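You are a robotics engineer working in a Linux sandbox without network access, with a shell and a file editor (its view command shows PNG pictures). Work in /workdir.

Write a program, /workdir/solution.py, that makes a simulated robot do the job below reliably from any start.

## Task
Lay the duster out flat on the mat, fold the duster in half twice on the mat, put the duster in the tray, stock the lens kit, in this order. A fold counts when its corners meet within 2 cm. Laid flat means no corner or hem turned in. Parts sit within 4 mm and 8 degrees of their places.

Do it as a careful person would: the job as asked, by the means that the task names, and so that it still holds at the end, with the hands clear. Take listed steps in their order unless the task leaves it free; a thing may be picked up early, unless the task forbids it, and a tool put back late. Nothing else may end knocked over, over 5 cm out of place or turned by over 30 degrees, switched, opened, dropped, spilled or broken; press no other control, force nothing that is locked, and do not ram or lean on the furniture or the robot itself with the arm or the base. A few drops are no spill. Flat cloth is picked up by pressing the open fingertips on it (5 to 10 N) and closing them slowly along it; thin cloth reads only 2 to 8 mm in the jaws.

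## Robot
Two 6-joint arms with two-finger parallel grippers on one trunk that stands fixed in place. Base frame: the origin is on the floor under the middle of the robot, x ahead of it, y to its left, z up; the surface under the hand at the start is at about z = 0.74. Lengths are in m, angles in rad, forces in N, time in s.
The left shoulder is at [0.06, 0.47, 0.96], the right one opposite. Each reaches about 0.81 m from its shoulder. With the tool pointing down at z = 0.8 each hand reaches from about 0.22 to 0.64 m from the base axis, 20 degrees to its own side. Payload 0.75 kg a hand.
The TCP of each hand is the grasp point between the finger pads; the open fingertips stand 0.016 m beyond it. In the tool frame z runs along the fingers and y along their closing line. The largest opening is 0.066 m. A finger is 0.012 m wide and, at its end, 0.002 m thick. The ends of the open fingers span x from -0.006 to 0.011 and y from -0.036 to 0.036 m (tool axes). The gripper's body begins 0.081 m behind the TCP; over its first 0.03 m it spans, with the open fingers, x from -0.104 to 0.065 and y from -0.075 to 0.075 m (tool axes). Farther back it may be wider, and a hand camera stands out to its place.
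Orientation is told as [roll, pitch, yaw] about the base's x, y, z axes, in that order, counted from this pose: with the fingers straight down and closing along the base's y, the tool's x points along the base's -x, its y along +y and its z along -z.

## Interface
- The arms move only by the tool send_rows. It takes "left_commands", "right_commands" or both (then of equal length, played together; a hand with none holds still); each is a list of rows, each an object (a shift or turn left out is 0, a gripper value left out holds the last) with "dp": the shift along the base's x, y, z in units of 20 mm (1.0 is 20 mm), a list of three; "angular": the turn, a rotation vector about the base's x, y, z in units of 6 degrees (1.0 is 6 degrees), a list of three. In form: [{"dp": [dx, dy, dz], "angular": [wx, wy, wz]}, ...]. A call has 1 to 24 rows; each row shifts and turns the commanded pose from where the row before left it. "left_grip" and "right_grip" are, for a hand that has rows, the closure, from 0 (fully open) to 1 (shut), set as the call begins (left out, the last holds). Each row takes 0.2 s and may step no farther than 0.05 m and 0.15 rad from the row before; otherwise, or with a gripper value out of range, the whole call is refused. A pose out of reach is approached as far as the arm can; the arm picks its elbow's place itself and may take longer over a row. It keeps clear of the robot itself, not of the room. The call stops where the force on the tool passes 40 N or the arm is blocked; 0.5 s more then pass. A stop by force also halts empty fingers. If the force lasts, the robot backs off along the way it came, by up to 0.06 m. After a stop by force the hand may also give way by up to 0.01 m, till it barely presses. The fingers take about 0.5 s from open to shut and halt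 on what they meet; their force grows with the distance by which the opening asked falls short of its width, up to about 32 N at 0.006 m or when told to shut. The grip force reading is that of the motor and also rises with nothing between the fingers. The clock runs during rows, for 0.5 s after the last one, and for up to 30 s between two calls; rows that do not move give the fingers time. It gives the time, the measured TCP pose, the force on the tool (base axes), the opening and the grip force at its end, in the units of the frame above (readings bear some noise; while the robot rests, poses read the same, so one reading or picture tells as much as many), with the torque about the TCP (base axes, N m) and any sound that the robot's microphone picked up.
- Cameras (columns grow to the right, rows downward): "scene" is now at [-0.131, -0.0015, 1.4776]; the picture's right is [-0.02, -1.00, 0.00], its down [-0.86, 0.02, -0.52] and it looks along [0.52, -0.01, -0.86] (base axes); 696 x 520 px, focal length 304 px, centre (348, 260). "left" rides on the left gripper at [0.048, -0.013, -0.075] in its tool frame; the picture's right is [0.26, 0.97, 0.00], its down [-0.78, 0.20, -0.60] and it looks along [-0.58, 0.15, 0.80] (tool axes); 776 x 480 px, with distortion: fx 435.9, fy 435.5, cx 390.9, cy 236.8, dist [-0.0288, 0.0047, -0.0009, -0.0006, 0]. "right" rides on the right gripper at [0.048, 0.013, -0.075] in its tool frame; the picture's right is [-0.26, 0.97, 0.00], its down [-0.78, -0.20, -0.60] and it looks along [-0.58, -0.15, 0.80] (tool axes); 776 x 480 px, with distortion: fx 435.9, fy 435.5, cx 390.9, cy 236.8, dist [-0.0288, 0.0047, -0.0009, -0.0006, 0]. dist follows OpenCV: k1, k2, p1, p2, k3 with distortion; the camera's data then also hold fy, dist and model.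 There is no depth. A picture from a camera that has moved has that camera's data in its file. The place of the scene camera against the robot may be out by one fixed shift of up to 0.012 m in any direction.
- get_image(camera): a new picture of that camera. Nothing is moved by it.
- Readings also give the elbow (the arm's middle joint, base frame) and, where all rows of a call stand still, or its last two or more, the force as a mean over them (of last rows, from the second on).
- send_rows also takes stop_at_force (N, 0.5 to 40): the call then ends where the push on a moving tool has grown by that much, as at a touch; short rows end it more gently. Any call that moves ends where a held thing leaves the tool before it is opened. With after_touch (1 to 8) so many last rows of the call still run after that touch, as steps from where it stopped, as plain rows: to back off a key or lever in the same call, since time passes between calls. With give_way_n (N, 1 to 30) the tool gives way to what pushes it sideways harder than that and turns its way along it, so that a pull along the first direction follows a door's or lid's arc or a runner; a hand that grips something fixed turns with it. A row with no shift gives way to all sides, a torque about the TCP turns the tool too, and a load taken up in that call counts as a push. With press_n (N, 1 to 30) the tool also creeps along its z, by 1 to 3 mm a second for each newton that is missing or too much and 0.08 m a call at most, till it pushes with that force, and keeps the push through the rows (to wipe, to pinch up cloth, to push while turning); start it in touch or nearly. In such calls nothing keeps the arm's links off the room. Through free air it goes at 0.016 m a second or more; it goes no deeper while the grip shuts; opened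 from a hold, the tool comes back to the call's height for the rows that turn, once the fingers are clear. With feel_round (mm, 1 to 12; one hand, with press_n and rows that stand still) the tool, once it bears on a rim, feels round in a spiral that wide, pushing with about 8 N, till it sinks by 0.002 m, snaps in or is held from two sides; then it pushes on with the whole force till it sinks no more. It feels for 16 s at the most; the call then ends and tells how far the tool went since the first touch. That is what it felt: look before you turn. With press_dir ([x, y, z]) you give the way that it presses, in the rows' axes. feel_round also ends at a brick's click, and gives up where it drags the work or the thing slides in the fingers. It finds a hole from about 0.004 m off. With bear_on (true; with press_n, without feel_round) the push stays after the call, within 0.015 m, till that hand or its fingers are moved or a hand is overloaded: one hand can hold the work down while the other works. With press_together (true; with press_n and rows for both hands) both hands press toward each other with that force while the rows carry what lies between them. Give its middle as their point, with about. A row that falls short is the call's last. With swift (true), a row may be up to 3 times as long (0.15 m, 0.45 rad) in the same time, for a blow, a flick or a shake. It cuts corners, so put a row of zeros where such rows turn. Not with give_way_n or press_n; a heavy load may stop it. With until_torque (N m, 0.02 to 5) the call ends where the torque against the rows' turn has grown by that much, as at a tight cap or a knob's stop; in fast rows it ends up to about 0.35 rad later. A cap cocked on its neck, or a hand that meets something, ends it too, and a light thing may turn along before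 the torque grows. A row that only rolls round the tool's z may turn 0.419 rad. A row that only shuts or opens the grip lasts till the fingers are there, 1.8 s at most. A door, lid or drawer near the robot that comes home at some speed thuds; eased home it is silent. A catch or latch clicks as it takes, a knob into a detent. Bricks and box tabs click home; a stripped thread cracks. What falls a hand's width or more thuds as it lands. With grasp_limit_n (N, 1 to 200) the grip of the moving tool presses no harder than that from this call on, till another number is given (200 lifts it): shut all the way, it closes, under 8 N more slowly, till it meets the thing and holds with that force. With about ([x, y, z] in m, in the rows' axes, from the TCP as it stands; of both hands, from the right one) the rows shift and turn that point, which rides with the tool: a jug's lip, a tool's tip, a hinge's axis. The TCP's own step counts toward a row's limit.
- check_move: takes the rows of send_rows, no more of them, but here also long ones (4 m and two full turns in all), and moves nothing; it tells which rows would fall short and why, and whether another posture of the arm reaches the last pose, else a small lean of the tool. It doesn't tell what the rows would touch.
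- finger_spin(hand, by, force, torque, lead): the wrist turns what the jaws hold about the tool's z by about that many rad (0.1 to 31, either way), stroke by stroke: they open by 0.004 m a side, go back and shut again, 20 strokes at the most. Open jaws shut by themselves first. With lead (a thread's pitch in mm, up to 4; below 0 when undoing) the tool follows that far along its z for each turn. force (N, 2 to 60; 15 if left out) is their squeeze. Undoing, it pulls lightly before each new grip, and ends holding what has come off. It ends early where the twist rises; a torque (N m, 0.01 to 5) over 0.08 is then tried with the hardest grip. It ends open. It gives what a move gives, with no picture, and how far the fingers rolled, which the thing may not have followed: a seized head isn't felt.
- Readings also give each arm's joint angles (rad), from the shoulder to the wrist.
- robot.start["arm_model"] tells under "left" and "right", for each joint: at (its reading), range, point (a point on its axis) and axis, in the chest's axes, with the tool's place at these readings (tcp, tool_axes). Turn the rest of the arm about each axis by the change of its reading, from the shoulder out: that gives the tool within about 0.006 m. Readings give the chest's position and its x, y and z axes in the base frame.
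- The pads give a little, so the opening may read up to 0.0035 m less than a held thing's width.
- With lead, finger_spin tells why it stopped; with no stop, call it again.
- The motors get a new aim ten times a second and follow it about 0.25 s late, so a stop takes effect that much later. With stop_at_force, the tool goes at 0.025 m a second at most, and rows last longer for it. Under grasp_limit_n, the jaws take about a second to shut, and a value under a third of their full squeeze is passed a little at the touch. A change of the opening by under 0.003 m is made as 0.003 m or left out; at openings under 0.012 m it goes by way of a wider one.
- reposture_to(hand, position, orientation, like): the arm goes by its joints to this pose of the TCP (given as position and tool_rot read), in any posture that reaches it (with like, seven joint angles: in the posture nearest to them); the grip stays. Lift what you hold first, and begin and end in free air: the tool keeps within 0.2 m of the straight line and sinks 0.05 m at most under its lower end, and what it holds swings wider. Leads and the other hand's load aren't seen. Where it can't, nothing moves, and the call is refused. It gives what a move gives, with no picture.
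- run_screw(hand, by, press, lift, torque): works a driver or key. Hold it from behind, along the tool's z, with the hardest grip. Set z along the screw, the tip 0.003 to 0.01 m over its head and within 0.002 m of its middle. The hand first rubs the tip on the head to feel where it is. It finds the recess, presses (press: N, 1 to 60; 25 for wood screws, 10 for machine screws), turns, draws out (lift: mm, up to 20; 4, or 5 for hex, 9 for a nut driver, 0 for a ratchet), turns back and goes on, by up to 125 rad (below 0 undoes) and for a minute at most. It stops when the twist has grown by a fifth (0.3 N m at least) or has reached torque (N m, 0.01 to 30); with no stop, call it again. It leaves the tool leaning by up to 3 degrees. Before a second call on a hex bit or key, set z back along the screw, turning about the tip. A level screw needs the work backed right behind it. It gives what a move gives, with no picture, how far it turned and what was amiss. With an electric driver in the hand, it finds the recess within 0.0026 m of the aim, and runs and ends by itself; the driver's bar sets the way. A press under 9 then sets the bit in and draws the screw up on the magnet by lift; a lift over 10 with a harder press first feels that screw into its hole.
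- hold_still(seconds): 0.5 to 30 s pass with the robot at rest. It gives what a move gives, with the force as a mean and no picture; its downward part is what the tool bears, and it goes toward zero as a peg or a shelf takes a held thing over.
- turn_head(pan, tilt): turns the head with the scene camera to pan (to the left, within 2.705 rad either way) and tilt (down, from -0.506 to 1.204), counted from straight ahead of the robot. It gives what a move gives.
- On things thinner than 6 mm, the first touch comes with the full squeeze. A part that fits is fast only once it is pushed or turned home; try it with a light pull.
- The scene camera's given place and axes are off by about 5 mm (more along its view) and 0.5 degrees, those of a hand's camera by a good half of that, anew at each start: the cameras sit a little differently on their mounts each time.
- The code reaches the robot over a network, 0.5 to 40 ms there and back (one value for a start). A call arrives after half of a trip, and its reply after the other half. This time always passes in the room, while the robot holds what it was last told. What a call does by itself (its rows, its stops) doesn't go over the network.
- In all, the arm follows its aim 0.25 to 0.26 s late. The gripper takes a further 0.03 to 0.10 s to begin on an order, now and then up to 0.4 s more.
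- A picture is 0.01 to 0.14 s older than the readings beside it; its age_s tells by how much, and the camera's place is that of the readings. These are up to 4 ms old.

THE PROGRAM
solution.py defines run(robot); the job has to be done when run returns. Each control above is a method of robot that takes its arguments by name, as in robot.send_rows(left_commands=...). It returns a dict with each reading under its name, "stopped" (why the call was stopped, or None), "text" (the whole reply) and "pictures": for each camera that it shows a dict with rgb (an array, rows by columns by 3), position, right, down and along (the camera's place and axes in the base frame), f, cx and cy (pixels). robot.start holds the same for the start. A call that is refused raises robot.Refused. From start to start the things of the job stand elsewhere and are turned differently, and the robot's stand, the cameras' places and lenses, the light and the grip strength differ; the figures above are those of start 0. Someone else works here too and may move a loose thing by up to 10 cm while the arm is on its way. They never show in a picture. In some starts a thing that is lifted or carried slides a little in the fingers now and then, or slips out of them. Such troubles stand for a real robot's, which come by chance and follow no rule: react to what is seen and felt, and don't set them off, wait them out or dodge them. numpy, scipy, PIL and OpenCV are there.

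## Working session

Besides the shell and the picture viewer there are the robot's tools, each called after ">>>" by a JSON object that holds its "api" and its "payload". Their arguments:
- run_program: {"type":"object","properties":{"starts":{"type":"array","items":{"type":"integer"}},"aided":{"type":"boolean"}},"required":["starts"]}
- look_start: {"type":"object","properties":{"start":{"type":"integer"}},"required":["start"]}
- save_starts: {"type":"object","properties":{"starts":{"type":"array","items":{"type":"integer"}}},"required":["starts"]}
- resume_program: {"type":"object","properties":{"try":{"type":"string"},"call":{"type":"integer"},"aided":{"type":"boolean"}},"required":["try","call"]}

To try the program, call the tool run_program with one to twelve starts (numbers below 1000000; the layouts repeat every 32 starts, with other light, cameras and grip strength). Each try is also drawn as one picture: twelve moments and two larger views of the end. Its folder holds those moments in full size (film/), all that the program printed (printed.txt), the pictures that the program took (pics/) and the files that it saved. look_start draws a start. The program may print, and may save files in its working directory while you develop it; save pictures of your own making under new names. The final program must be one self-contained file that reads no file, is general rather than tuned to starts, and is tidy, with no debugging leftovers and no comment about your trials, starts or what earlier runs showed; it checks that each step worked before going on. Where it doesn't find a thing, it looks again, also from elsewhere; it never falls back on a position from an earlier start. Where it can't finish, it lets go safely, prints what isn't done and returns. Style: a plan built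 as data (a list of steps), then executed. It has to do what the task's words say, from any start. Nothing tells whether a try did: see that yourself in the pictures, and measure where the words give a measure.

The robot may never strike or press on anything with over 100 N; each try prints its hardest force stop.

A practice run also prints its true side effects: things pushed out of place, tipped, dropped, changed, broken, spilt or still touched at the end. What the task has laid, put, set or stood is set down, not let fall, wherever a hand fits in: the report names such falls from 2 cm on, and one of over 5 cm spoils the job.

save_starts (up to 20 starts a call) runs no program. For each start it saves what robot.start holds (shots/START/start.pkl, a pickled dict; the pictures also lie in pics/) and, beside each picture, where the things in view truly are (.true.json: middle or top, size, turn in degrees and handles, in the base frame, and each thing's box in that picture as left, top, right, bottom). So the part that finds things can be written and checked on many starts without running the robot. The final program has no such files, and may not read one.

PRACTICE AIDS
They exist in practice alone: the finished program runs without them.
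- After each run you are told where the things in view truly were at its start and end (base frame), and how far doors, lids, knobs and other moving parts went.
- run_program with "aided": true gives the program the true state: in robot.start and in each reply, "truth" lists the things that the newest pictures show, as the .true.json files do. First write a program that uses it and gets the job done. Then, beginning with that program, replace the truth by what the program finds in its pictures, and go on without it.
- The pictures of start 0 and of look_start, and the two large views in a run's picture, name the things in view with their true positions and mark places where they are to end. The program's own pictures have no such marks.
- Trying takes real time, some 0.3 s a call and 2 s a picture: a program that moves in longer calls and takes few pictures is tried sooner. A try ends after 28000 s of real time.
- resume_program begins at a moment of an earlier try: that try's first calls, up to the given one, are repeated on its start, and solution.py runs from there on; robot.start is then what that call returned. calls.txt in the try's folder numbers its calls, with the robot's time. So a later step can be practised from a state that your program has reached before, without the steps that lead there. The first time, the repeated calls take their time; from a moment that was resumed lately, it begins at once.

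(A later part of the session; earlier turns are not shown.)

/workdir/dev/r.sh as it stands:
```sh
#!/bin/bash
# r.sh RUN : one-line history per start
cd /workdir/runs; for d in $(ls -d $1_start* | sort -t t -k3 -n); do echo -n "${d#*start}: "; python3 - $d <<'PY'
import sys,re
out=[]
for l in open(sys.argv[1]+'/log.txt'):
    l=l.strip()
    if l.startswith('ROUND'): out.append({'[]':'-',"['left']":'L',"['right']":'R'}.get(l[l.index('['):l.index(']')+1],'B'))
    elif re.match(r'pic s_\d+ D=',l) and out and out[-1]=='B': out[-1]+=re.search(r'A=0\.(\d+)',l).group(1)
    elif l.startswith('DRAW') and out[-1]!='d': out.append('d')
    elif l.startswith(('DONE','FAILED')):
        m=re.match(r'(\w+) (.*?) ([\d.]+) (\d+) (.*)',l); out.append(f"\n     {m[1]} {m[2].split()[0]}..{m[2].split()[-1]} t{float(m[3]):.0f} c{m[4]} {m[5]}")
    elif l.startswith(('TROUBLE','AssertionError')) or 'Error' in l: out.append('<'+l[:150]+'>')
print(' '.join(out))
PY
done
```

```bash
cd /workdir && dev/r.sh 070 && wc -l src/*.py && cat src/50_spread.py
```

```text
0: - R L B046 B068 - B047 L B035 - R L B046 B088 d - B063 - L B046 B067 - B089 d - R B049 B076 - B081 - B073 - <AssertionError: too many calls>
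1: - L R B051 B077 - L B047 B078 - L B040 B090 d - B076 - B073 - - - L B045 B047 R B047 B079 - B092 d - B081 - L B046 <AssertionError: too many calls>
2: - L R B041 B073 - B048 L R B053 B044 L R - <TROUBLE 247 the duster is not in sight> 
     FAILED lay..flat t352 c247 [[17.0, 95.0, 102.0], 0.08, 1.107]
3: - L R B046 B079 - B090 d - L R L B059 R B060 B053 L B037 B077 - B085 - B085 - L R B046 B077 - L B048 <AssertionError: too many calls>
4: - L R B047 B068 - L R B048 B063 - R L B050 B045 R B050 B031 R B049 B030 R B049 B060 - B045 R <AssertionError: too many calls>
5: - L R B057 B072 - B077 - B086 - B087 d - L R L R L B055 B085 - L R L B044 B081 - B087 d - B079 - <AssertionError: too many calls>
6: - L R B048 B068 - B060 L B044 B078 - B098 d - B078 - B068 L B048 B091 d - L R B043 B090 d - B080 - L <AssertionError: too many calls>
8: - L R B045 B070 - L R B048 B091 d - L B041 B086 d - B079 - - - - L R B054 B075 - L B053 B073 - <AssertionError: too many calls>
12: - L R B052 B089 d - B068 - B082 - B074 L R - R B058 B063 - L R B056 B067 - B066 - L R L B051 B <AssertionError: too many calls>
13: - L R L B047 B084 - B075 - L B049 B071 - B084 - B088 d - B079 R B046 B087 d - L R B055 B059 L R B050 B073 - <AssertionError: too many calls>
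14: - L R B051 B075 - B074 - B074 - B076 R L B052 B074 - B080 - R L B042 B081 - L R B058 B079 - <AssertionError: too many calls>
30: - L R B046 B077 - B059 L B052 B074 - B081 - L R B043 B081 - B053 L B047 - L B041 B048 L R B051 B057 R B052 B090 d <AssertionError: too many calls>
   72 src/05_dev.py
  135 src/10_geometry.py
  161 src/20_pictures.py
   54 src/25_fitting.py
  200 src/30_arms.py
  244 src/40_pinch.py
  373 src/50_spread.py
  171 src/60_fold.py
  175 src/75_kitsight.py
  251 src/80_kit.py
   47 src/85_tray.py
   57 src/90_plan.py
 1940 total


# ---------------------------------------------------------------- spreading the duster

DIAGONAL = 0.355


def duster_outline(rig, mat, note=""):
    """The duster's outline on the table, as the scene camera sees it."""
    view = rig.look("scene")
    chart = view.from_above(mat, 0.33, 0.0015, TABLE + 0.002)
    mask = largest(opened(duster_mask(chart.rgb), 3))
    if mask.sum() < 500:
        raise Failed("the duster is not in sight")
    outline = outline_of(chart, mask)
    vp(view, chart, f"{note} A={area_of(outline):.4f}", [tip.point for tip in tips_of(outline)])  #D
    return outline


def area_of(outline):
    return cv2.contourArea(outline.astype(np.float32))


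def hanging_cloth(rig, camera, top):
    """A view, and the pixels in it of the cloth that hangs below top."""
    view = rig.look(camera)
    mask = yellower_than_walls(view.rgb)
    if camera == "scene":
        mask &= ~(yellower_than_walls(rig.backdrop) & (cv2.absdiff(view.rgb, rig.backdrop).max(2) < 30))
        frame = view.project([top + [0, y, z] for y, z in [(-0.27, 0.02), (0.27, 0.02), (0.27, -0.52), (-0.27, -0.52)]])
        mask &= cv2.fillConvexPoly(np.zeros(mask.shape), frame.round().astype(np.int32), 1) > 0
    return view, pixels_of(largest(opened(mask, 3)))


def upright(view, pixels, point, axis):
    """The places of pixels in the upright plane through a point that is square to the base's x (0) or y (1)."""
    rays = view.rays(pixels)
    return view.position + rays * (point[axis] - view.position[axis]) / rays[:, [axis]]


def hanging_shape(rig):
    """How far the duster hangs below the hands, and the area that it spans."""
    top = (rig.tips("left") + rig.tips("right")) / 2
    view, pixels = hanging_cloth(rig, "scene", top)
    if len(pixels) < 50:
        return SIDE, 0.0
    points = upright(view, pixels, top, 0)
    area = area_of(cv2.convexHull(points[:, 1:].astype(np.float32)))
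    save("s", view.rgb[0:360, 170:530], [view.project(c) - [170, 0] for c in own()], f"D={top[2] - points[:, 2].min():.3f} A={area:.3f} {[off_corner(rig.tips(h)) for h in HANDS]}"); log("HANG", top, own() - top, span(rig), [(rig.width(h), rig.state[h + "_grip_force"]) for h in HANDS])  #D
    return np.clip(top[2] - points[:, 2].min(), 0.15, 0.33), area


def hands_holding(rig):
    return [hand for hand in HANDS if holding(rig, hand)]


def near_edge(mat):
    return mat[0] - MAT_HALF[0] - 0.025


def in_the_open(mat, point):
    """Whether a place is clear of the tray and of the table's edge."""
    return point[1] > mat[1] - MAT_HALF[1] + 0.005 and point[0] > near_edge(mat) + 0.01


def take_an_end(rig, mat, outline):
    """Pinch any end of the duster, or else its middle, with the hand that gets there best."""
    options = [(tip.angle + Hold.across(tip).wrist(hand)[0] + 120 * rig.random.random(), hand, tip)
               for tip in tips_of(outline, bluntest=160) for hand in HANDS
               if in_the_open(mat, tip.point - 0.015) and Hold.across(tip).wrist(hand)]
    if options:
        _, hand, tip = min(options, key=lambda option: option[0])
        pinch(rig, {hand: Hold.across(tip)})
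        return
    middle = max(grid_round(outline.mean(0), [0.06, 0.06], [0.01, 0.01]),
                 key=lambda p: cv2.pointPolygonTest(outline.astype(np.float32), p.tolist(), True))
    for hand in HANDS:
        wrist = wrist_for(hand, middle, bearing(hand, middle), 20)
        if wrist:
            close_on(rig, {hand: middle}, {hand: wrist[1:]}, PINCH_OPENING)
            return
    raise Failed("the duster is out of reach")


def dangle(rig, hand, roll):
    """Let the duster hang from one raised hand, leaving its jaws that far round from the top."""
    top = np.array([0.39, 0.08 * SIDE_OF[hand], 1.40])
    ahead, now = bearing(hand, top), rig.pose(hand)
    raised = tips_at(top, top[2], ahead - SIDE_OF[hand] * roll + 90 * (1 - rig.trail[hand]), 72, ahead)
    rig.move({hand: [np.r_[now[:2], max(now[2], 1.05), now[3:]], raised]})
    rig.stay([hand], rows=8)


def level_at(hand, point, back=0.0):
    """The pose with level fingers that point across the table, their tips that far short of a point."""
    yaw = -90 * SIDE_OF[hand]
    return np.r_[point - (back + FINGERTIP) * at(towards(yaw), 0), yaw, 90 * towards(yaw)]


def lowest_of(points):
    return points[points[:, 2] < points[:, 2].min() + 0.003].mean(0)


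def lean_of(points, tip, above):
    """How far the middle of the hanging cloth lies beside its tip, that far above it."""
    band = points[(np.abs(points[:, 2] - tip[2] - above) < 0.003) & (norm(points - tip, axis=1) < above + 0.04)]
    return np.clip((band.min(0) + band.max(0)) / 2 - tip, -0.012, 0.012) * [1, 1, 0] if len(band) else np.zeros(3)


def lowest_corner(rig, hand, top, above):
    """Where to take the cloth that hangs from top, that far above its lowest tip; None if it is not seen."""
    scene, frontal = hanging_cloth(rig, "scene", top)
    if len(frontal) < 100:
        return None
    tip, sights = lowest_of(upright(scene, frontal, top, 0)), []
    save("s", scene.rgb[0:360, 170:530], [scene.project(c) - [170, 0] for c in [tip, *own()[np.argsort(own()[:, 2])[:1]]]], f"D={top[2] - tip[2]:.3f} {[off_corner(top)]}")  #D
    for back, lower, aside in [(0.15, 0.05, 0.0), (0.09, 0.02, 0.03), (0.09, 0.02, -0.03)]:
        rig.move({hand: level_at(hand, at(tip + [aside, 0, 0], max(tip[2] - lower, 0.92)), back)}, grip={hand: FULL_OPENING})
        view, pixels = hanging_cloth(rig, hand, top)
        if len(pixels) < 200:
            save("a", view.rgb, text="none")  #D
            return None
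        tip = lowest_of(upright(view, pixels, tip, 1))
        save("a", view.rgb, [view.project(tip), view.project(own()[own()[:, 2].argmin()])] if len(own()) else [], f"{hand[0]} {off_corner(tip)}")  #D
        sights.append((view.position, unit(tip - view.position)))
        tip[1] = lowest_of(upright(scene, frontal, tip, 0))[1]
    (one, from_one), (two, from_two) = sights[1:]
    ranges, gap = np.linalg.lstsq(np.c_[from_one, -from_two], two - one, rcond=None)[:2]
    crossing = two + ranges[1] * from_two
    log("TIP", "scene", (own()[own()[:, 2].argmin()] - tip) * 1000, "hand", (own()[own()[:, 2].argmin()] - crossing) * 1000, np.sqrt(gap.sum()) * 1000, norm(frontal - scene.project(crossing), axis=1).min())  #D
    if gap.sum() < 0.005 ** 2 and norm(frontal - scene.project(crossing), axis=1).min() < 5 and norm(crossing - tip) < 0.07:
        tip = crossing
    sideways = upright(view, pixels, tip, 1)
    tip = lowest_of(sideways)
    return tip + above * UP + lean_of(sideways, tip, above) + lean_of(upright(scene, frontal, tip, 0), tip, above)


def take_lowest_corner(rig, holder):
    """Dangle the duster and take its lowest tip, which is a corner, with the other hand. True if both hold it."""
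    taker = HANDS[holder == "left"]
    rig.trail[taker] = 1
    for roll, above in [(90, 0.02), (125, 0.025), (70, 0.03), (150, 0.035)]:
        dangle(rig, holder, roll)
        if not holding(rig, holder):
            break
        spot = lowest_corner(rig, taker, rig.tips(holder), above)
        if spot is not None:
            rig.settle({taker: level_at(taker, spot, 0.05)}, 0.004)
            rig.move({taker: level_at(taker, spot, -0.014)}, step=0.015)
            rig.settle({taker: level_at(taker, spot, -0.014)}, 0.004)
            rig.stay([taker], grip={taker: 0}, grasp_limit_n=200)
            rig.stay([taker], rows=2)
            hp(rig, taker, "air"); log("AIR", taker, rig.width(taker), rig.state[taker + "_grip_force"], off_corner(rig.tips(taker)), (own()[off_corner(rig.tips(taker))[0]] - rig.tips(taker)) if len(own()) else None, span(rig))  #D
            if holding(rig, taker):
                return holding(rig, holder)
            rig.move({taker: level_at(taker, spot, 0.2)}, grip={taker: FULL_OPENING})
    return False


def hand_over(rig, mat, holder):
    """Pass the duster on by its lowest corner, unless the hands then hold it by a whole diagonal."""
    if not take_lowest_corner(rig, holder):
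        if hands_holding(rig) == [holder]:
            rig.park([HANDS[holder == "left"]])
            put_down(rig, mat, holder)
    elif span(rig) < DIAGONAL:
        hold_abreast(rig, mat, 0.9 * span(rig))
        rig.stay([holder], grip={holder: FULL_OPENING})
        rig.shift({holder: np.array([0, 0.06 * SIDE_OF[holder], 0.04])})


def put_down(rig, mat, hand):
    """Lower the duster from one hand onto the middle of the mat."""
    place = np.array([mat[0] - 0.08, min(mat[1], 0.12) if hand == "right" else mat[1]])
    yaw = bearing(hand, place)
    rig.move({hand: [tips_at(place + [0.04, 0], 1.2, yaw, 30), tips_at(place, TABLE + 0.04, yaw, 15)]})
    let_go(rig, [hand], FULL_OPENING)


def abreast(rig, y, width, x, z, tilt, lean=None):
    """Poses for the hands on a line across the table, the right one at y."""
    places = {"left": (x, y + width), "right": (x, y)}
    return {hand: tips_at(p, z, -87 * SIDE_OF[hand] * rig.trail[hand], tilt, bearing(hand, p) if lean is None else lean)
            for hand, p in places.items()}


def hold_abreast(rig, mat, width):
    hung = abreast(rig, min(mat[1] - 0.14, 0.06), width, mat[0] - 0.04, 1.17, 35)
    lift = np.r_[max(0, 0.88 - min(rig.pose(hand)[2] for hand in HANDS)) * UP, 0, 0, 0]
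    rig.move({hand: [rig.pose(hand) + lift, hung[hand]] for hand in HANDS})
    rig.move(hung)


def right_reach(y, distance):
    """How far ahead a place at y is when it has that distance from the right shoulder."""
    return SHOULDER["right"][0] + np.sqrt(distance ** 2 - (y - SHOULDER["right"][1]) ** 2)


def lay(rig, y, width, depth, touch, ending):
    """Let the hanging cloth touch down at x = touch, and trail it towards the robot through the last stations.

    True if both hands still hold it.
    """
    touch = min(touch, right_reach(y, 0.755))
    log("LAY", width, depth, y, touch)  #D
    stations = [(touch, TABLE + depth + 0.04, 35), (touch - 0.06, TABLE + depth - 0.03, 35), *ending]
    for part in (stations[:1], stations[1:]):
        poses = [abreast(rig, y, width, *station) for station in part]
        rig.move({hand: [pose[hand] for pose in poses] for hand in HANDS}, step=0.025)
        if len(hands_holding(rig)) < 2:
            return False
    return True


def lay_short(rig, mat, y, width, depth, far):
    """Trail the hanging cloth down so that its lower end lies flat at x = far."""
    near = near_edge(mat) + 0.025
    rest = max(0.02, depth - (far - near))
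    return lay(rig, y, width, depth, far + 0.08, [(near + 0.03, TABLE + rest + 0.03, 25), (near, TABLE + rest, 25)])


def take_next_corner(rig, mat, width, depth):
    """Lay down the triangle that hangs from a diagonal, and take its apex with the left hand."""
    y = np.clip(max(mat[1] - 0.15, 0.03), mat[1] - 0.18, mat[1] + 0.25 - width)
    if not lay_short(rig, mat, y, width, depth, near_edge(mat) + 0.025 + min(depth, 0.24)):
        return
    set_down(rig, ["left"])
    rig.park(["left"])
    held, options = rig.tips("right")[:2], []
    for tip in tips_of(duster_outline(rig, mat, "laid")):
        hem = tip.point - held
        if hem[0] > 0.08 and norm(hem) > 0.22 and Hold.across(tip).wrist("left"):
            options.append((max(0, abs(norm(hem) - SIDE + 0.015) - 0.015) * 1000
                            + 0.5 * abs(tip.angle - 90) + 0.5 * heading(hem), tip))
    log("NEXT", [(cost, tip.point, norm(tip.point - held), tip.angle, off_corner(tip.point)) for cost, tip in options])  #D
    if options:
        pinch(rig, {"left": Hold.across(min(options, key=lambda option: option[0])[1])})
    else:
        set_down(rig, ["right"])


def lay_over_edge(rig, mat, width, depth):
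    """Trail the hanging cloth out till its held hem is past the table's edge, where it unfurls when let go."""
    edge = near_edge(mat)
    if not lay(rig, mat[1] - 0.16, width, depth, edge + 0.40,
               [(edge + 0.03, TABLE + 0.08, 10), (edge - 0.035, TABLE + 0.06, 20, 180), (edge - 0.035, TABLE + 0.016, 30, 180)]):
        return False
    rig.look("scene"); log("OVER", own())  #D
    rig.stay(HANDS, grip=dict.fromkeys(HANDS, 0.03))
    rig.shift({hand: np.array([0.04, 0, 0.08]) for hand in HANDS})
    return True


def hem_holds(mat, outline):
    """Holds at both ends of the cleanest hem that the hands can reach, in pleats that run along it; or None."""
    tips = [tip for tip in tips_of(outline, bluntest=135) if in_the_open(mat, tip.point)]
    options = []
    for left, right in permutations(tips, 2):
        hem = left.point - right.point
        outward = towards(heading(hem) - 90)
        outward *= np.sign((left.point - outline.mean(0)) @ outward)
        beyond = (outline - left.point) @ outward
        if 0.22 < norm(hem) < 0.335 and -20 < heading(hem) < 130 and beyond.max() < 0.04 and beyond.min() < -0.1:
            sag = norm(outline - (left.point + right.point) / 2, axis=1).min()
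            cost = 1000 * abs(norm(hem) - SIDE) + 0.5 * (abs(left.angle - 90) + abs(right.angle - 90)) + 500 * (beyond.max() + sag)
            options.append((cost + 0.1 * abs(heading(hem) - 90), {
                hand: Hold(Tip(tip.point, unit(outward + SIDE_OF[hand] * unit(hem)), 90), heading(hem),
                           -0.005 * outward - 0.02 * SIDE_OF[hand] * unit(hem)) for hand, tip in zip(HANDS, (left, right))}))
    log("HEMS", [(cost, [off_corner(hold.tip.point) for hold in holds.values()], [bool(hold.wrist(hand)) for hand, hold in holds.items()]) for cost, holds in options])  #D
    return next((holds for cost, holds in sorted(options, key=lambda option: option[0])
                 if cost < 120 and all(hold.wrist(hand) for hand, hold in holds.items())), None)


def draw_onto_mat(rig, mat):
    """Pull the duster onto the mat by the middle of its far hem."""
    goal = mat + [SIDE - MAT_HALF[0] + 0.008, -0.03]
    for _ in range(2):
        rig.park()
        outline = duster_outline(rig, mat, "draw")
        middle = np.mean([outline[np.argmax(outline @ [1, side])] for side in (1, -1)], axis=0)
        middle = outline[np.argmin(norm(outline - middle, axis=1))]
        log("DRAW", middle, goal - middle)  #D
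        if goal[0] - middle[0] < 0.012:
            break
        drag(rig, "left", middle - [0.012, 0], goal - middle)


@dataclass
class Sheet:
    """The four-sided figure that an outline follows; corners run far left, far right, near right, near left."""
    corners: np.ndarray
    gaps: np.ndarray
    waviness: float

    @classmethod
    def of(cls, outline):
        box = cv2.boxPoints(cv2.minAreaRect(outline.astype(np.float32))).astype(float)
        box = box[np.argsort(-wrap(heading((box - box.mean(0)).T) + 90))]
        corners = np.roll(box, -np.argmax(box @ [1, 1]), 0)
        for tolerance in (0.015, 0.005):
            lines = []
            for start, end in zip(corners, np.roll(corners, -1, 0)):
                along = unit(end - start)
                s, d = ((outline - start) @ np.c_[along, along[::-1] * [-1, 1]]).T
                near = (np.abs(d) < tolerance) & (s > 0.012) & (s < norm(end - start) - 0.012)
                slope, offset = np.polyfit(s[near], d[near], 1) if near.sum() > 15 else (0, 0)
                normal = along[::-1] * [-1, 1] - slope * along
                lines.append(np.r_[normal, normal @ start + offset])
            lines = np.array(lines)
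            corners = np.array([np.linalg.solve(lines[[i - 1, i], :2], lines[[i - 1, i], 2]) for i in range(4)])
        return cls(corners, np.array([norm(outline - corner, axis=1).min() for corner in corners]),
                   np.abs(outline @ lines[:, :2].T - lines[:, 2]).min(1).max())

    @property
    def sides(self):
        return norm(np.roll(self.corners, -1, 0) - self.corners, axis=1)


def sheet_seen(rig, mat, note=""):
    rig.park()
    sheet = Sheet.of(duster_outline(rig, mat, note))
    log("SHEET", note, sheet.corners, sheet.sides, sheet.gaps, sheet.waviness, [off_corner(c) for c in sheet.corners])  #D
    return sheet


def has_shape(sheet, mat, width, depth, leeway):
    """Whether the sheet is a plain rectangle of that size on the mat."""
    return (np.all(np.abs(sheet.sides - [width, depth] * 2) < leeway) and max(sheet.gaps.max(), sheet.waviness) < 0.016
            and np.all(np.abs(sheet.corners - mat) < MAT_HALF + 0.015))


def lies_flat(rig, mat):
    return has_shape(sheet_seen(rig, mat, "flat?"), mat, SIDE, SIDE, 0.014)


def spread(rig, mat):
    """Pass the duster from corner to corner till it hangs open, trail it out, and draw it onto the mat."""
    retakes = 0
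    for _ in range(70):
        hands = hands_holding(rig)
        log("ROUND", rig.state["time"], _calls[0], hands, retakes)  #D
        rig.park([hand for hand in HANDS if hand not in hands])
        if len(hands) == 1:
            hand_over(rig, mat, hands[0])
            retakes = 0
        elif hands:
            width = span(rig) + (0.008 if span(rig) > DIAGONAL else -0.003)
            hold_abreast(rig, mat, width)
            depth, area = hanging_shape(rig)
            if hands_holding(rig) != hands:
                continue
            if width > DIAGONAL:
                take_next_corner(rig, mat, width, depth)
            elif area > 0.086:
                if lay_over_edge(rig, mat, width, depth):
                    draw_onto_mat(rig, mat)
                    if lies_flat(rig, mat):
                        return
            elif area > 0.06 and retakes < 3:
                y = mat[1] - 0.155
                if lay_short(rig, mat, y, width, depth, min(near_edge(mat) + 0.23, right_reach(y, 0.68))):
                    set_down(rig, HANDS)
            else:
                let_go(rig, [HANDS[rig.random.random() > 0.6]], FULL_OPENING)
        else:
            outline = duster_outline(rig, mat, "free")
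            holds = hem_holds(mat, outline) if area_of(outline) > 0.03 and retakes < 4 else None
            if holds:
                pinch(rig, holds)
                retakes += 1
            else:
                take_an_end(rig, mat, outline)
    raise Failed("the duster would not lie flat")
```

```bash
cd /workdir && cat src/30_arms.py src/40_pinch.py
```

```text
# ---------------------------------------------------------------- the robot

class Rig:
    """Moves the arms and takes pictures, correcting both by what calibrate found."""

    def __init__(self, robot):
        self.robot, self.state = robot, robot.start
        self.errors = {camera: np.zeros(9) for camera in ("scene", *HANDS)}
        self.random = np.random.default_rng(0)
        self.backdrop = None
        self.trail = dict.fromkeys(HANDS, 1)  # 1 where held cloth leaves the jaws towards the heading yaw, else -1

    def reading(self, hand):
        axes = Rotation.from_euler("xyz", self.state[hand + "_tool_rot"]).as_matrix() @ FINGERS_DOWN
        return np.array(self.state[hand + "_position"]), axes

    def corrected(self, hand, p, axes, sign=1):
        twist = sign * posture(hand, p, axes)[1] @ self.errors[hand][:6]
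        return p + twist[3:], turn(twist[:3]) @ axes

    def tool(self, hand):
        return self.corrected(hand, *self.reading(hand))

    def tips(self, hand):
        p, axes = self.tool(hand)
        return p + FINGERTIP * axes[:, 2]

    def pose(self, hand):
        p, axes = self.tool(hand)
        lean = np.degrees(np.arccos(np.clip(-axes[2, 2], -1, 1))) * towards(heading(axes[:, 2]))
        yaw, ahead = heading((leaning(*lean).T @ axes)[:, 1]) - 90, bearing(hand, p)
        return np.r_[p, ahead + wrap(yaw - ahead), lean]

    def width(self, hand):
        return self.state[hand + "_width"]

    def force(self, hand):
        return np.array(self.state[hand + "_contact_force"])

    def shot(self, camera):
        """An uncorrected view, and a function that corrects it for given errors."""
        view = View.of(self.robot.get_image(camera=camera)["pictures"][camera])
        if camera == "scene":
            return view, lambda errors: view.moved(errors[:6], view.position)
        p, axes = self.reading(camera)
        twists = posture(camera, p, axes)[1]
        return view, lambda errors: view.moved(
            twists @ errors[:6] + np.r_[0, 0, 0, axes @ errors[6:]], p)

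    def look(self, camera):
        return self.shot(camera)[1](self.errors[camera])

    def send(self, rows, grip=None, **options):
        """Play rows of (shift, turn) for each hand; grip gives openings. True if all were played."""
        for hand, opening in (grip or {}).items():
            options[hand + "_grip"] = 1 - opening / FULL_OPENING
        for first in range(0, max(map(len, rows.values())), 24):
            commands = {hand + "_commands": [{"dp": list(shift / 0.02), "angular": list(np.degrees(spin) / 6)}
                                             for shift, spin in steps[first:first + 24]]
                        for hand, steps in rows.items()}
            self.state = self.robot.send_rows(**commands, **options)
            show(self, rows)  #D
            if self.state["stopped"] or "short by" in self.state["text"]:
                return False
        return True

    def shift(self, shifts, step=0.02, rows=1, **options):
        rows = max(rows, *(int(np.ceil(norm(shift) / step)) for shift in shifts.values()))
        return self.send({hand: [(np.asarray(shift, float) / rows, np.zeros(3))] * rows
                          for hand, shift in shifts.items()}, **options)

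    def stay(self, hands, rows=1, **options):
        return self.shift({hand: np.zeros(3) for hand in hands}, rows=rows, **options)

    def rows_through(self, paths):
        rows = {}
        for hand, poses in paths.items():
            stations = [self.reading(hand)] + [self.corrected(hand, pose[:3], tool_axes(*pose[3:]), -1) for pose in poses]
            rows[hand] = [(b[0] - a[0], turn_between(a[1], b[1])) for a, b in zip(stations, stations[1:])]
        split = {hand: [] for hand in rows}
        for together in zip(*rows.values()):
            parts = 1 + int(max(max(norm(shift) / 0.049, norm(spin) / 0.145) for shift, spin in together))
            for hand, (shift, spin) in zip(rows, together):
                split[hand] += [(shift / parts, spin / parts)] * parts
        return split

    def move(self, paths, step=0.04, **options):
        """Take each hand through its poses (one, or as many as the other's), leaning it where reach needs that."""
        paths = {hand: np.vstack([self.pose(hand), path]) for hand, path in paths.items()}
        for hand, path in paths.items():
            ahead = bearing(hand, path.T)
            path[:, 3] = ahead + wrap(path[:, 3] - ahead)
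        dense = {hand: [] for hand in paths}
        for leg in range(1, max(map(len, paths.values()))):
            count = 1 + int(max(max(norm(change[:3]) / step, norm(change[3:]) / 6)
                                for change in (path[leg] - path[leg - 1] for path in paths.values())))
            for hand, path in paths.items():
                dense[hand] += [within_reach(hand, pose) for pose in np.linspace(*path[leg - 1:leg + 1], count + 1)[1:]]
        for _ in range(5):
            if self.send(self.rows_through(dense), **options):
                return True
            done = np.argmin(sum(norm((np.array(poses) - self.pose(hand)) * POSE_SCALE, axis=1)
                                 for hand, poses in dense.items()))
            dense = {hand: poses[done + 2:] for hand, poses in dense.items()}
            if "left the tool" not in (self.state["stopped"] or "left the tool") or not any(dense.values()):
                break
        return False

    def settle(self, poses, within=0.0015, **options):
        """Repeat a short move till the soft joints have really got there, or what lies below holds the hand up."""
        poses = {hand: np.array(within_reach(hand, pose)) for hand, pose in poses.items()}
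        for attempt in range(4):
            for hand, pose in poses.items():
                if attempt and self.force(hand)[2] > 12:
                    pose[2] = max(pose[2], self.pose(hand)[2])
            misses = [self.pose(hand) - pose for hand, pose in poses.items()]
            if all(norm(miss[:3]) < within and norm(miss[3:]) < 500 * within for miss in misses):
                break
            self.move(poses, step=0.02, **options)

    def miss(self, hand, pose):
        """The turn and the shift that would take a hand to a pose."""
        p, axes = self.tool(hand)
        return np.r_[turn_between(axes, tool_axes(*pose[3:])), pose[:3] - p]

    def swoop(self, fixes, drop, deeper=0.0, **options):
        """Back off with every joint and come straight down again, moved by a fix, so that the joints stick as before."""
        rows = {}
        for hand, fix in fixes.items():
            twists = posture(hand, *self.reading(hand))[1]
            rates = np.linalg.solve(twists, np.r_[0, 0, 0, UP])
            way = np.where(np.abs(rates) > 0.5, np.sign(rates), [-1, 1, 1, 1, 1, 1])
            up = np.r_[0, 0, 0, UP] * drop
            aside = twists @ (way * np.radians([1.2, 0.8, 0.8, 3, 3, 3]))
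            aside[5] = 0.006
            steps = [up, aside] + [(fix - aside) / 2] * 2 + [-up / 3] * round(3 + 3 * deeper / drop)
            rows[hand] = [(step[3:], step[:3]) for step in steps]
        return self.send(rows, **options)

    def rise(self, hands, z):
        self.shift({hand: UP * max(0.0, z - self.pose(hand)[2]) for hand in hands}, step=0.03)

    def park(self, hands=HANDS):
        away = [hand for hand in hands if norm(self.pose(hand)[:3] - PARKED[hand][:3]) > 0.04]
        if away:
            self.move({hand: [np.r_[self.pose(hand)[:2], max(self.pose(hand)[2], 0.93), self.pose(hand)[3:]],
                              PARKED[hand]] for hand in away})

    def calibrate(self, shots, mat):
        """Refine the errors of joints and cameras, and the mat's place, by views of the mat's border."""
        joints = np.r_[np.radians([0.5, 0.5, 0.5, 2, 2, 3]), [0.0005] * 3]
        spread = np.r_[np.radians([0.5] * 3), [0.01] * 6, joints, joints]
        cameras = ("scene", *HANDS)
        known = np.array([self.errors[camera] for camera in cameras])
        seen = [(cameras.index(camera), correct, mat_border(view.rgb)) for camera, view, correct in shots]

        def misfit(x):
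            errors = known + (x[2:] * spread).reshape(3, 9)
            return np.concatenate([off_border(correct(errors[i]), pixels, mat + x[:2] / 100) * 0.2
                                   for i, correct, pixels in seen if len(pixels) > 20] + [x[2:] * 0.5])

        x = least_squares(misfit, np.zeros(29), loss="soft_l1", f_scale=0.5).x
        self.errors = dict(zip(cameras, known + (x[2:] * spread).reshape(3, 9)))
        log("calibrated", mat + x[:2] / 100, [(c, np.degrees(e[:6]).round(2).tolist(), (e[6:] * 1000).round(1).tolist()) if c != "scene" else (np.degrees(e[:3]).round(2).tolist(), (e[3:6] * 1000).round(1).tolist()) for c, e in self.errors.items()], "rms px", np.sqrt(np.mean(misfit(x)[:-27] ** 2)) * 5, [len(s[2]) for s in seen])  #D
        return mat + x[:2] / 100


SURVEY = [
    {"left": (-0.08, 0.17, 0.97, -55, 0, 0), "right": (-0.17, -0.24, 0.97, 50, 6, 8)},
    {"left": (0.02, 0.20, 0.88, -115, 0, 0), "right": (-0.13, -0.20, 0.88, 5, 20, 2)},
    {"left": (0.0, 0.07, 0.88, 15, 10, 3), "right": (-0.15, -0.22, 0.88, 95, 0, 15)},
]


def survey(rig):
    """Find the mat, and calibrate the arms and cameras on it. Returns its centre."""
    rig.move({hand: PARKED[hand] for hand in HANDS}, grip=dict.fromkeys(HANDS, FULL_OPENING))
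    for pan, tilt in [(0.22, 0.9), (0.0, 1.0), (0.45, 0.9)]:
        rig.state = rig.robot.turn_head(pan=pan, tilt=tilt)
        shots = [("scene", *rig.shot("scene"))]
        table = shots[0][1].from_above([0.5, 0.2], 0.45, 0.002)
        places = table.places(pixels_of(mat_mask(table.rgb)))
        if len(places) and np.all(np.abs(np.ptp(places, axis=0) - 2 * MAT_HALF) < 0.06):
            break
    else:
        raise Failed("the mat was not found")
    mat, rig.backdrop = (places.min(0) + places.max(0)) / 2, shots[0][1].rgb
    fingers = {hand: [] for hand in HANDS}
    for poses in SURVEY:
        rig.move({hand: np.add(pose, [*mat, 0, 0, 0, 0]) for hand, pose in poses.items()})
        rig.stay(HANDS)
        for hand in HANDS:
            shots.append((hand, *rig.shot(hand)))
            fingers[hand].append(shots[-1][1].in_frame(*rig.reading(hand)))
    for hand in HANDS:
        rig.errors[hand][6:] = camera_offset(fingers[hand])
    log("OFFSETS", [rig.errors[hand][6:] * 1000 for hand in HANDS])  #D
    return rig.calibrate(shots, mat)


# ---------------------------------------------------------------- taking hold of cloth

PRESS = {"press_n": 7, "press_dir": [0, 0, -1]}
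PINCH_OPENING = 0.05


def wrist_for(hand, point, pleat, leeway, least_tilt=0):
    """(cost, yaw, tilt) of the best way to pinch up a pleat of that heading at a point, or None."""
    ahead = bearing(hand, point)
    margin = 0.015 * towards(ahead)
    options = []
    for off in range(-leeway, leeway + 1, 10):
        for yaw in (ahead + wrap(pleat + off - ahead), ahead + wrap(pleat + off + 180 - ahead)):
            if abs(yaw - ahead) > 115:
                continue
            for tilt in range(least_tilt, 40, 3):
                if all(reachable(hand, tips_at(point + margin * side, z, yaw, tilt))
                       for side, z in [(1, TABLE), (-1, TABLE), (0, TABLE + 0.06)]):
                    options.append((abs(off) + 0.3 * tilt + 0.1 * abs(yaw - ahead), yaw, tilt))
                    break
    return min(options, default=None)


def roll_of(rig, hand):
    return np.degrees(np.arcsin(rig.tool(hand)[1][2, 1]))


def rock(rig, rolls, rows):
    """Press the fingertips down while rolling them. Returns each hand's roll and height."""
    still = np.zeros(3)
    rig.send({hand: [(still, at(towards(rig.pose(hand)[3]), 0) * np.radians(roll - roll_of(rig, hand)) / 2)] * 2
              + [(still, still)] * rows for hand, roll in rolls.items()}, **PRESS)
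    return {hand: (roll_of(rig, hand), rig.tips(hand)[2]) for hand in rolls}


def press_level(rig, hands):
    """Press both fingertips of each hand on the table: it sits lowest where they are level."""
    one = rock(rig, dict.fromkeys(hands, -4), 7)
    other = rock(rig, dict.fromkeys(hands, 4), 2)
    level = {hand: np.clip((one[hand][0] + other[hand][0]) / 2 + np.degrees(
        (one[hand][1] - other[hand][1]) / (rig.width(hand) + 0.002)), -3, 3) for hand in hands}
    got = rock(rig, level, 1)
    if any(abs(got[hand][0] - level[hand]) > 0.5 for hand in hands):
        got = rock(rig, level, 1)
    log("level", level, got)  #D


@dataclass
class Hold:
    """Where to pinch: at a tip of the cloth, in a pleat of that heading.

    With an offset the outer fingertip stands that far from the tip; without, the jaws close across the tip.
    """
    tip: Tip
    pleat: float
    offset: np.ndarray = None

    @classmethod
    def across(cls, tip):
        return cls(tip, heading(tip.outward))

    def wrist(self, hand):
        if self.offset is None:
            return wrist_for(hand, self.tip.point - 0.02 * self.tip.outward, self.pleat, 50)
        return wrist_for(hand, self.tip.point + self.offset - 0.01 * self.tip.outward, self.pleat, 20, 15)


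def viewpoint(point, z, yaw, tilt, aside=0.0):
    """A pose from which the hand's camera sees a point between the open fingers."""
    pose = tips_at(point, z, yaw, tilt)
    pose[:3] = at(point, z) - tool_axes(*pose[3:]) @ [-0.028, aside, 0.095]
    return pose


def height_of(views, point):
    """The height of the cloth's border, which the first view shows over a point of the table."""
    masks = [duster_mask(view.rgb) for view in views]
    pixel = views[0].project(at(point, TABLE))
    steps = np.linspace(-0.012, 0.012, 25)
    square = np.array([(x, y, 0) for x in steps for y in steps])

    def mismatch(z):
        points = views[0].on_plane(pixel, z) + square
        one, other = (sample(mask, view.project(points)) for mask, view in zip(masks, views))
        return np.mean(one != other) + 0.3 * (z - TABLE)

    return min(TABLE + np.arange(0, 0.05, 0.002), key=mismatch)


def pinch_spot(views, hold, yaw, opening):
    """Where to close the jaws, from two close views of the tip; None if it is not there."""
    def cloth_at(z, around, radius):
        chart = views[0].from_above(around, 0.08, 0.0005, z)
        mask = opened(duster_mask(chart.rgb), 5)
        places = chart.places(pixels_of(mask))
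        return chart, mask, places[norm(places - around, axis=1) < radius]

    _, _, cloth = cloth_at(TABLE, hold.tip.point, 0.035 if hold.offset is not None else 0.05)
    if len(cloth) < 50:
        save("p", views[0].rgb, text="none")  #D
        return None
    seen = cloth[np.argmax(cloth @ hold.tip.outward)]
    z = height_of(views, seen)
    end = views[0].on_plane(views[0].project(at(seen, TABLE)), z)[:2]
    chart, mask, cloth = cloth_at(z, end, 0.025)
    across, steps = towards(yaw + 90), np.arange(-0.05, 0.0501, 0.001)
    if hold.offset is not None:
        spot = end + hold.offset - across * np.sign(across @ hold.tip.outward) * opening / 2
    else:
        inward = unit(cloth.mean(0) - end)
        for depth in np.arange(0.014, 0.029, 0.002):
            covered = steps[sample(mask, chart.pixels(end + depth * inward + steps[:, None] * across))]
            if len(covered) > 1000 * opening + 3:
                break
        if len(covered) == 0:
            return None
        slack = max(0, (np.ptp(covered) - opening) / 2 - 0.003)
        middle = (covered[0] + covered[-1]) / 2
        spot = end + depth * inward + across * (middle - np.clip(middle, -slack, slack))
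    save("p", chart.rgb, chart.pixels(np.array([hold.tip.point, end, spot + across * opening / 2, spot - across * opening / 2])), f"z{(z - TABLE) * 1000:.0f} {off_corner(at(end, z))}")  #D
    return spot


def holding(rig, hand):
    return 0.0002 < rig.width(hand) < 0.025 and rig.state[hand + "_grip_force"] > 1.5


def touch_down(rig, spots, wrists, opening, within, aim=None):
    """Press the level fingertips on the spots, after rehearsing the way in the air; land again where they miss.

    After each landing, aim may tell a better spot for the hand.
    """
    hover = 0.016
    poses = {hand: tips_at(spot, TABLE + hover, *wrists[hand]) for hand, spot in spots.items()}
    rig.move({hand: [pose + np.r_[height * UP, 0, 0, 0] for height in (0.03, 0.004)] for hand, pose in poses.items()},
             step=0.03, grip=dict.fromkeys(spots, opening))
    for _ in range(2):
        rig.swoop({hand: rig.miss(hand, pose) for hand, pose in poses.items()}, 0.015)
    fixes, drop, deeper = {hand: rig.miss(hand, pose) * 0.7 for hand, pose in poses.items()}, 0.015, hover
    for attempt in range(6):
        rig.swoop(fixes, drop, deeper)
        rig.stay(fixes, rows=4, **PRESS)
        if aim:
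            poses = {hand: tips_at(aim(hand), TABLE + hover, *wrists[hand]) for hand in fixes}
        misses = {hand: rig.miss(hand, poses[hand]) * [1, 1, 1, 1, 1, 0] for hand in fixes}
        log("TOUCH", *[(h, (m[3:5] * 1000).round(1).tolist(), np.degrees(m[:3]).round(1).tolist(), rig.force(h)) for h, m in misses.items()])  #D
        fixes = {hand: miss for hand, miss in misses.items()
                 if max(norm(miss[3:]), 0.002 * abs(roll_of(rig, hand))) > within * (1 + 0.15 * attempt)}
        drop, deeper = 0.021, 0.0
        if not fixes:
            break


def shut_on(rig, hands):
    """Close the pressed fingertips along the cloth. Returns the hands that missed, opened again."""
    for hand in hands: hp(rig, hand)  #D
    for _ in range(3):
        if rig.stay(hands, grip=dict.fromkeys(hands, 0), grasp_limit_n=30, **PRESS) and all(
                rig.width(hand) < 0.006 for hand in hands):
            break
    rig.stay(hands)
    for hand in hands: hp(rig, hand); log("SHUT", _calls[0], hand, rig.width(hand), rig.state[hand + "_grip_force"], rig.tips(hand), own())  #D
    missed = [hand for hand in hands if not holding(rig, hand)]
    if missed:
        rig.shift({hand: 0.04 * UP for hand in missed})
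    return missed


def close_on(rig, spots, wrists, opening, lift=0.055):
    """Press the fingertips on the spots, close them along the cloth and lift. Returns the hands that missed."""
    poses = {hand: tips_at(spot, TABLE + 0.009, *wrists[hand]) for hand, spot in spots.items()}
    rig.move({hand: [pose + np.r_[height * UP, 0, 0, 0] for height in (0.04, 0.012)] for hand, pose in poses.items()},
             step=0.02, grip=dict.fromkeys(spots, opening))
    rig.settle(poses, 0.002)
    press_level(rig, spots)
    for _ in range(3):
        if rig.stay(spots, grip=dict.fromkeys(spots, 0), grasp_limit_n=30, **PRESS) and all(
                rig.width(hand) < 0.006 for hand in spots):
            break
    rig.shift({hand: lift * UP for hand in spots}, grip=dict.fromkeys(spots, 0), grasp_limit_n=200)
    for hand in spots: log("PINCH", hand, opening, wrists[hand], rig.width(hand), off_corner(rig.tips(hand)))  #D
    return [hand for hand in spots if not holding(rig, hand)]


def pinch(rig, holds):
    """Pinch up the cloth at each given hand's hold. True if every hand has it."""
    wrists = {hand: hold.wrist(hand)[1:] for hand, hold in holds.items()}
    waiting, opening = list(holds), PINCH_OPENING
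    for hand, hold in holds.items():
        rig.trail[hand] = -np.sign(hold.tip.outward @ towards(wrists[hand][0]))
    rig.rise(waiting, 0.86)
    for attempt in range(3):
        views = {hand: [] for hand in waiting}
        for aside in (0.03, 0.0):
            poses = {hand: viewpoint(holds[hand].tip.point, TABLE, *wrists[hand], aside * SIDE_OF[hand])
                     for hand in waiting}
            if aside and not attempt:
                poses = {hand: [np.r_[pose[:2], 0.88, pose[3:]], pose] for hand, pose in poses.items()}
            rig.move(poses, grip=dict.fromkeys(waiting, FULL_OPENING))
            for hand in waiting:
                views[hand].insert(0, rig.look(hand))
        spots = {hand: pinch_spot(views[hand], holds[hand], wrists[hand][0], opening) for hand in waiting}
        if any(spot is None for spot in spots.values()):
            return False
        waiting = close_on(rig, spots, wrists, opening)
        if not waiting:
            return True
        opening = min(FULL_OPENING, opening + 0.008)
    return False


def let_go(rig, hands, opening=0.03):
    rig.stay(hands, grip=dict.fromkeys(hands, opening))
    rig.rise(hands, 0.86)


def set_down(rig, hands):
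    rig.move({hand: rig.pose(hand) - np.r_[max(0, rig.tips(hand)[2] - TABLE - 0.02) * UP, 0, 0, 0] for hand in hands})
    let_go(rig, hands)


def span(rig):
    return norm(rig.tips("left") - rig.tips("right"))


def drag(rig, hand, start, shift):
    """Press the shut fingertips on the cloth at a start and pull it along the table by a shift."""
    farthest = max(start, start + shift, key=lambda p: norm(p - SHOULDER[hand][:2]))
    reach = wrist_for(hand, farthest, bearing(hand, farthest), 0)
    if reach is None:
        return
    rig.rise([hand], 0.82)
    rig.move({hand: [tips_at(start, z, *reach[1:]) for z in (0.82, TABLE + 0.025)]}, grip={hand: 0})
    rig.settle({hand: tips_at(start, TABLE + 0.008, *reach[1:])}, 0.004)
    rig.stay([hand], rows=7, **PRESS)
    begun, pieces = rig.tips(hand)[:2], 1 + int(norm(shift) / 0.04)
    for piece in range(1, pieces + 3):
        way = begun + shift * min(1, piece / pieces) - rig.tips(hand)[:2]
        if piece > pieces and norm(way) < 0.004:
            break
        rig.shift({hand: at(way, 0)}, step=0.008, **PRESS)
    rig.move({hand: rig.pose(hand) + np.r_[0.06 * UP, 0, 0, 0]}, step=0.02)
```

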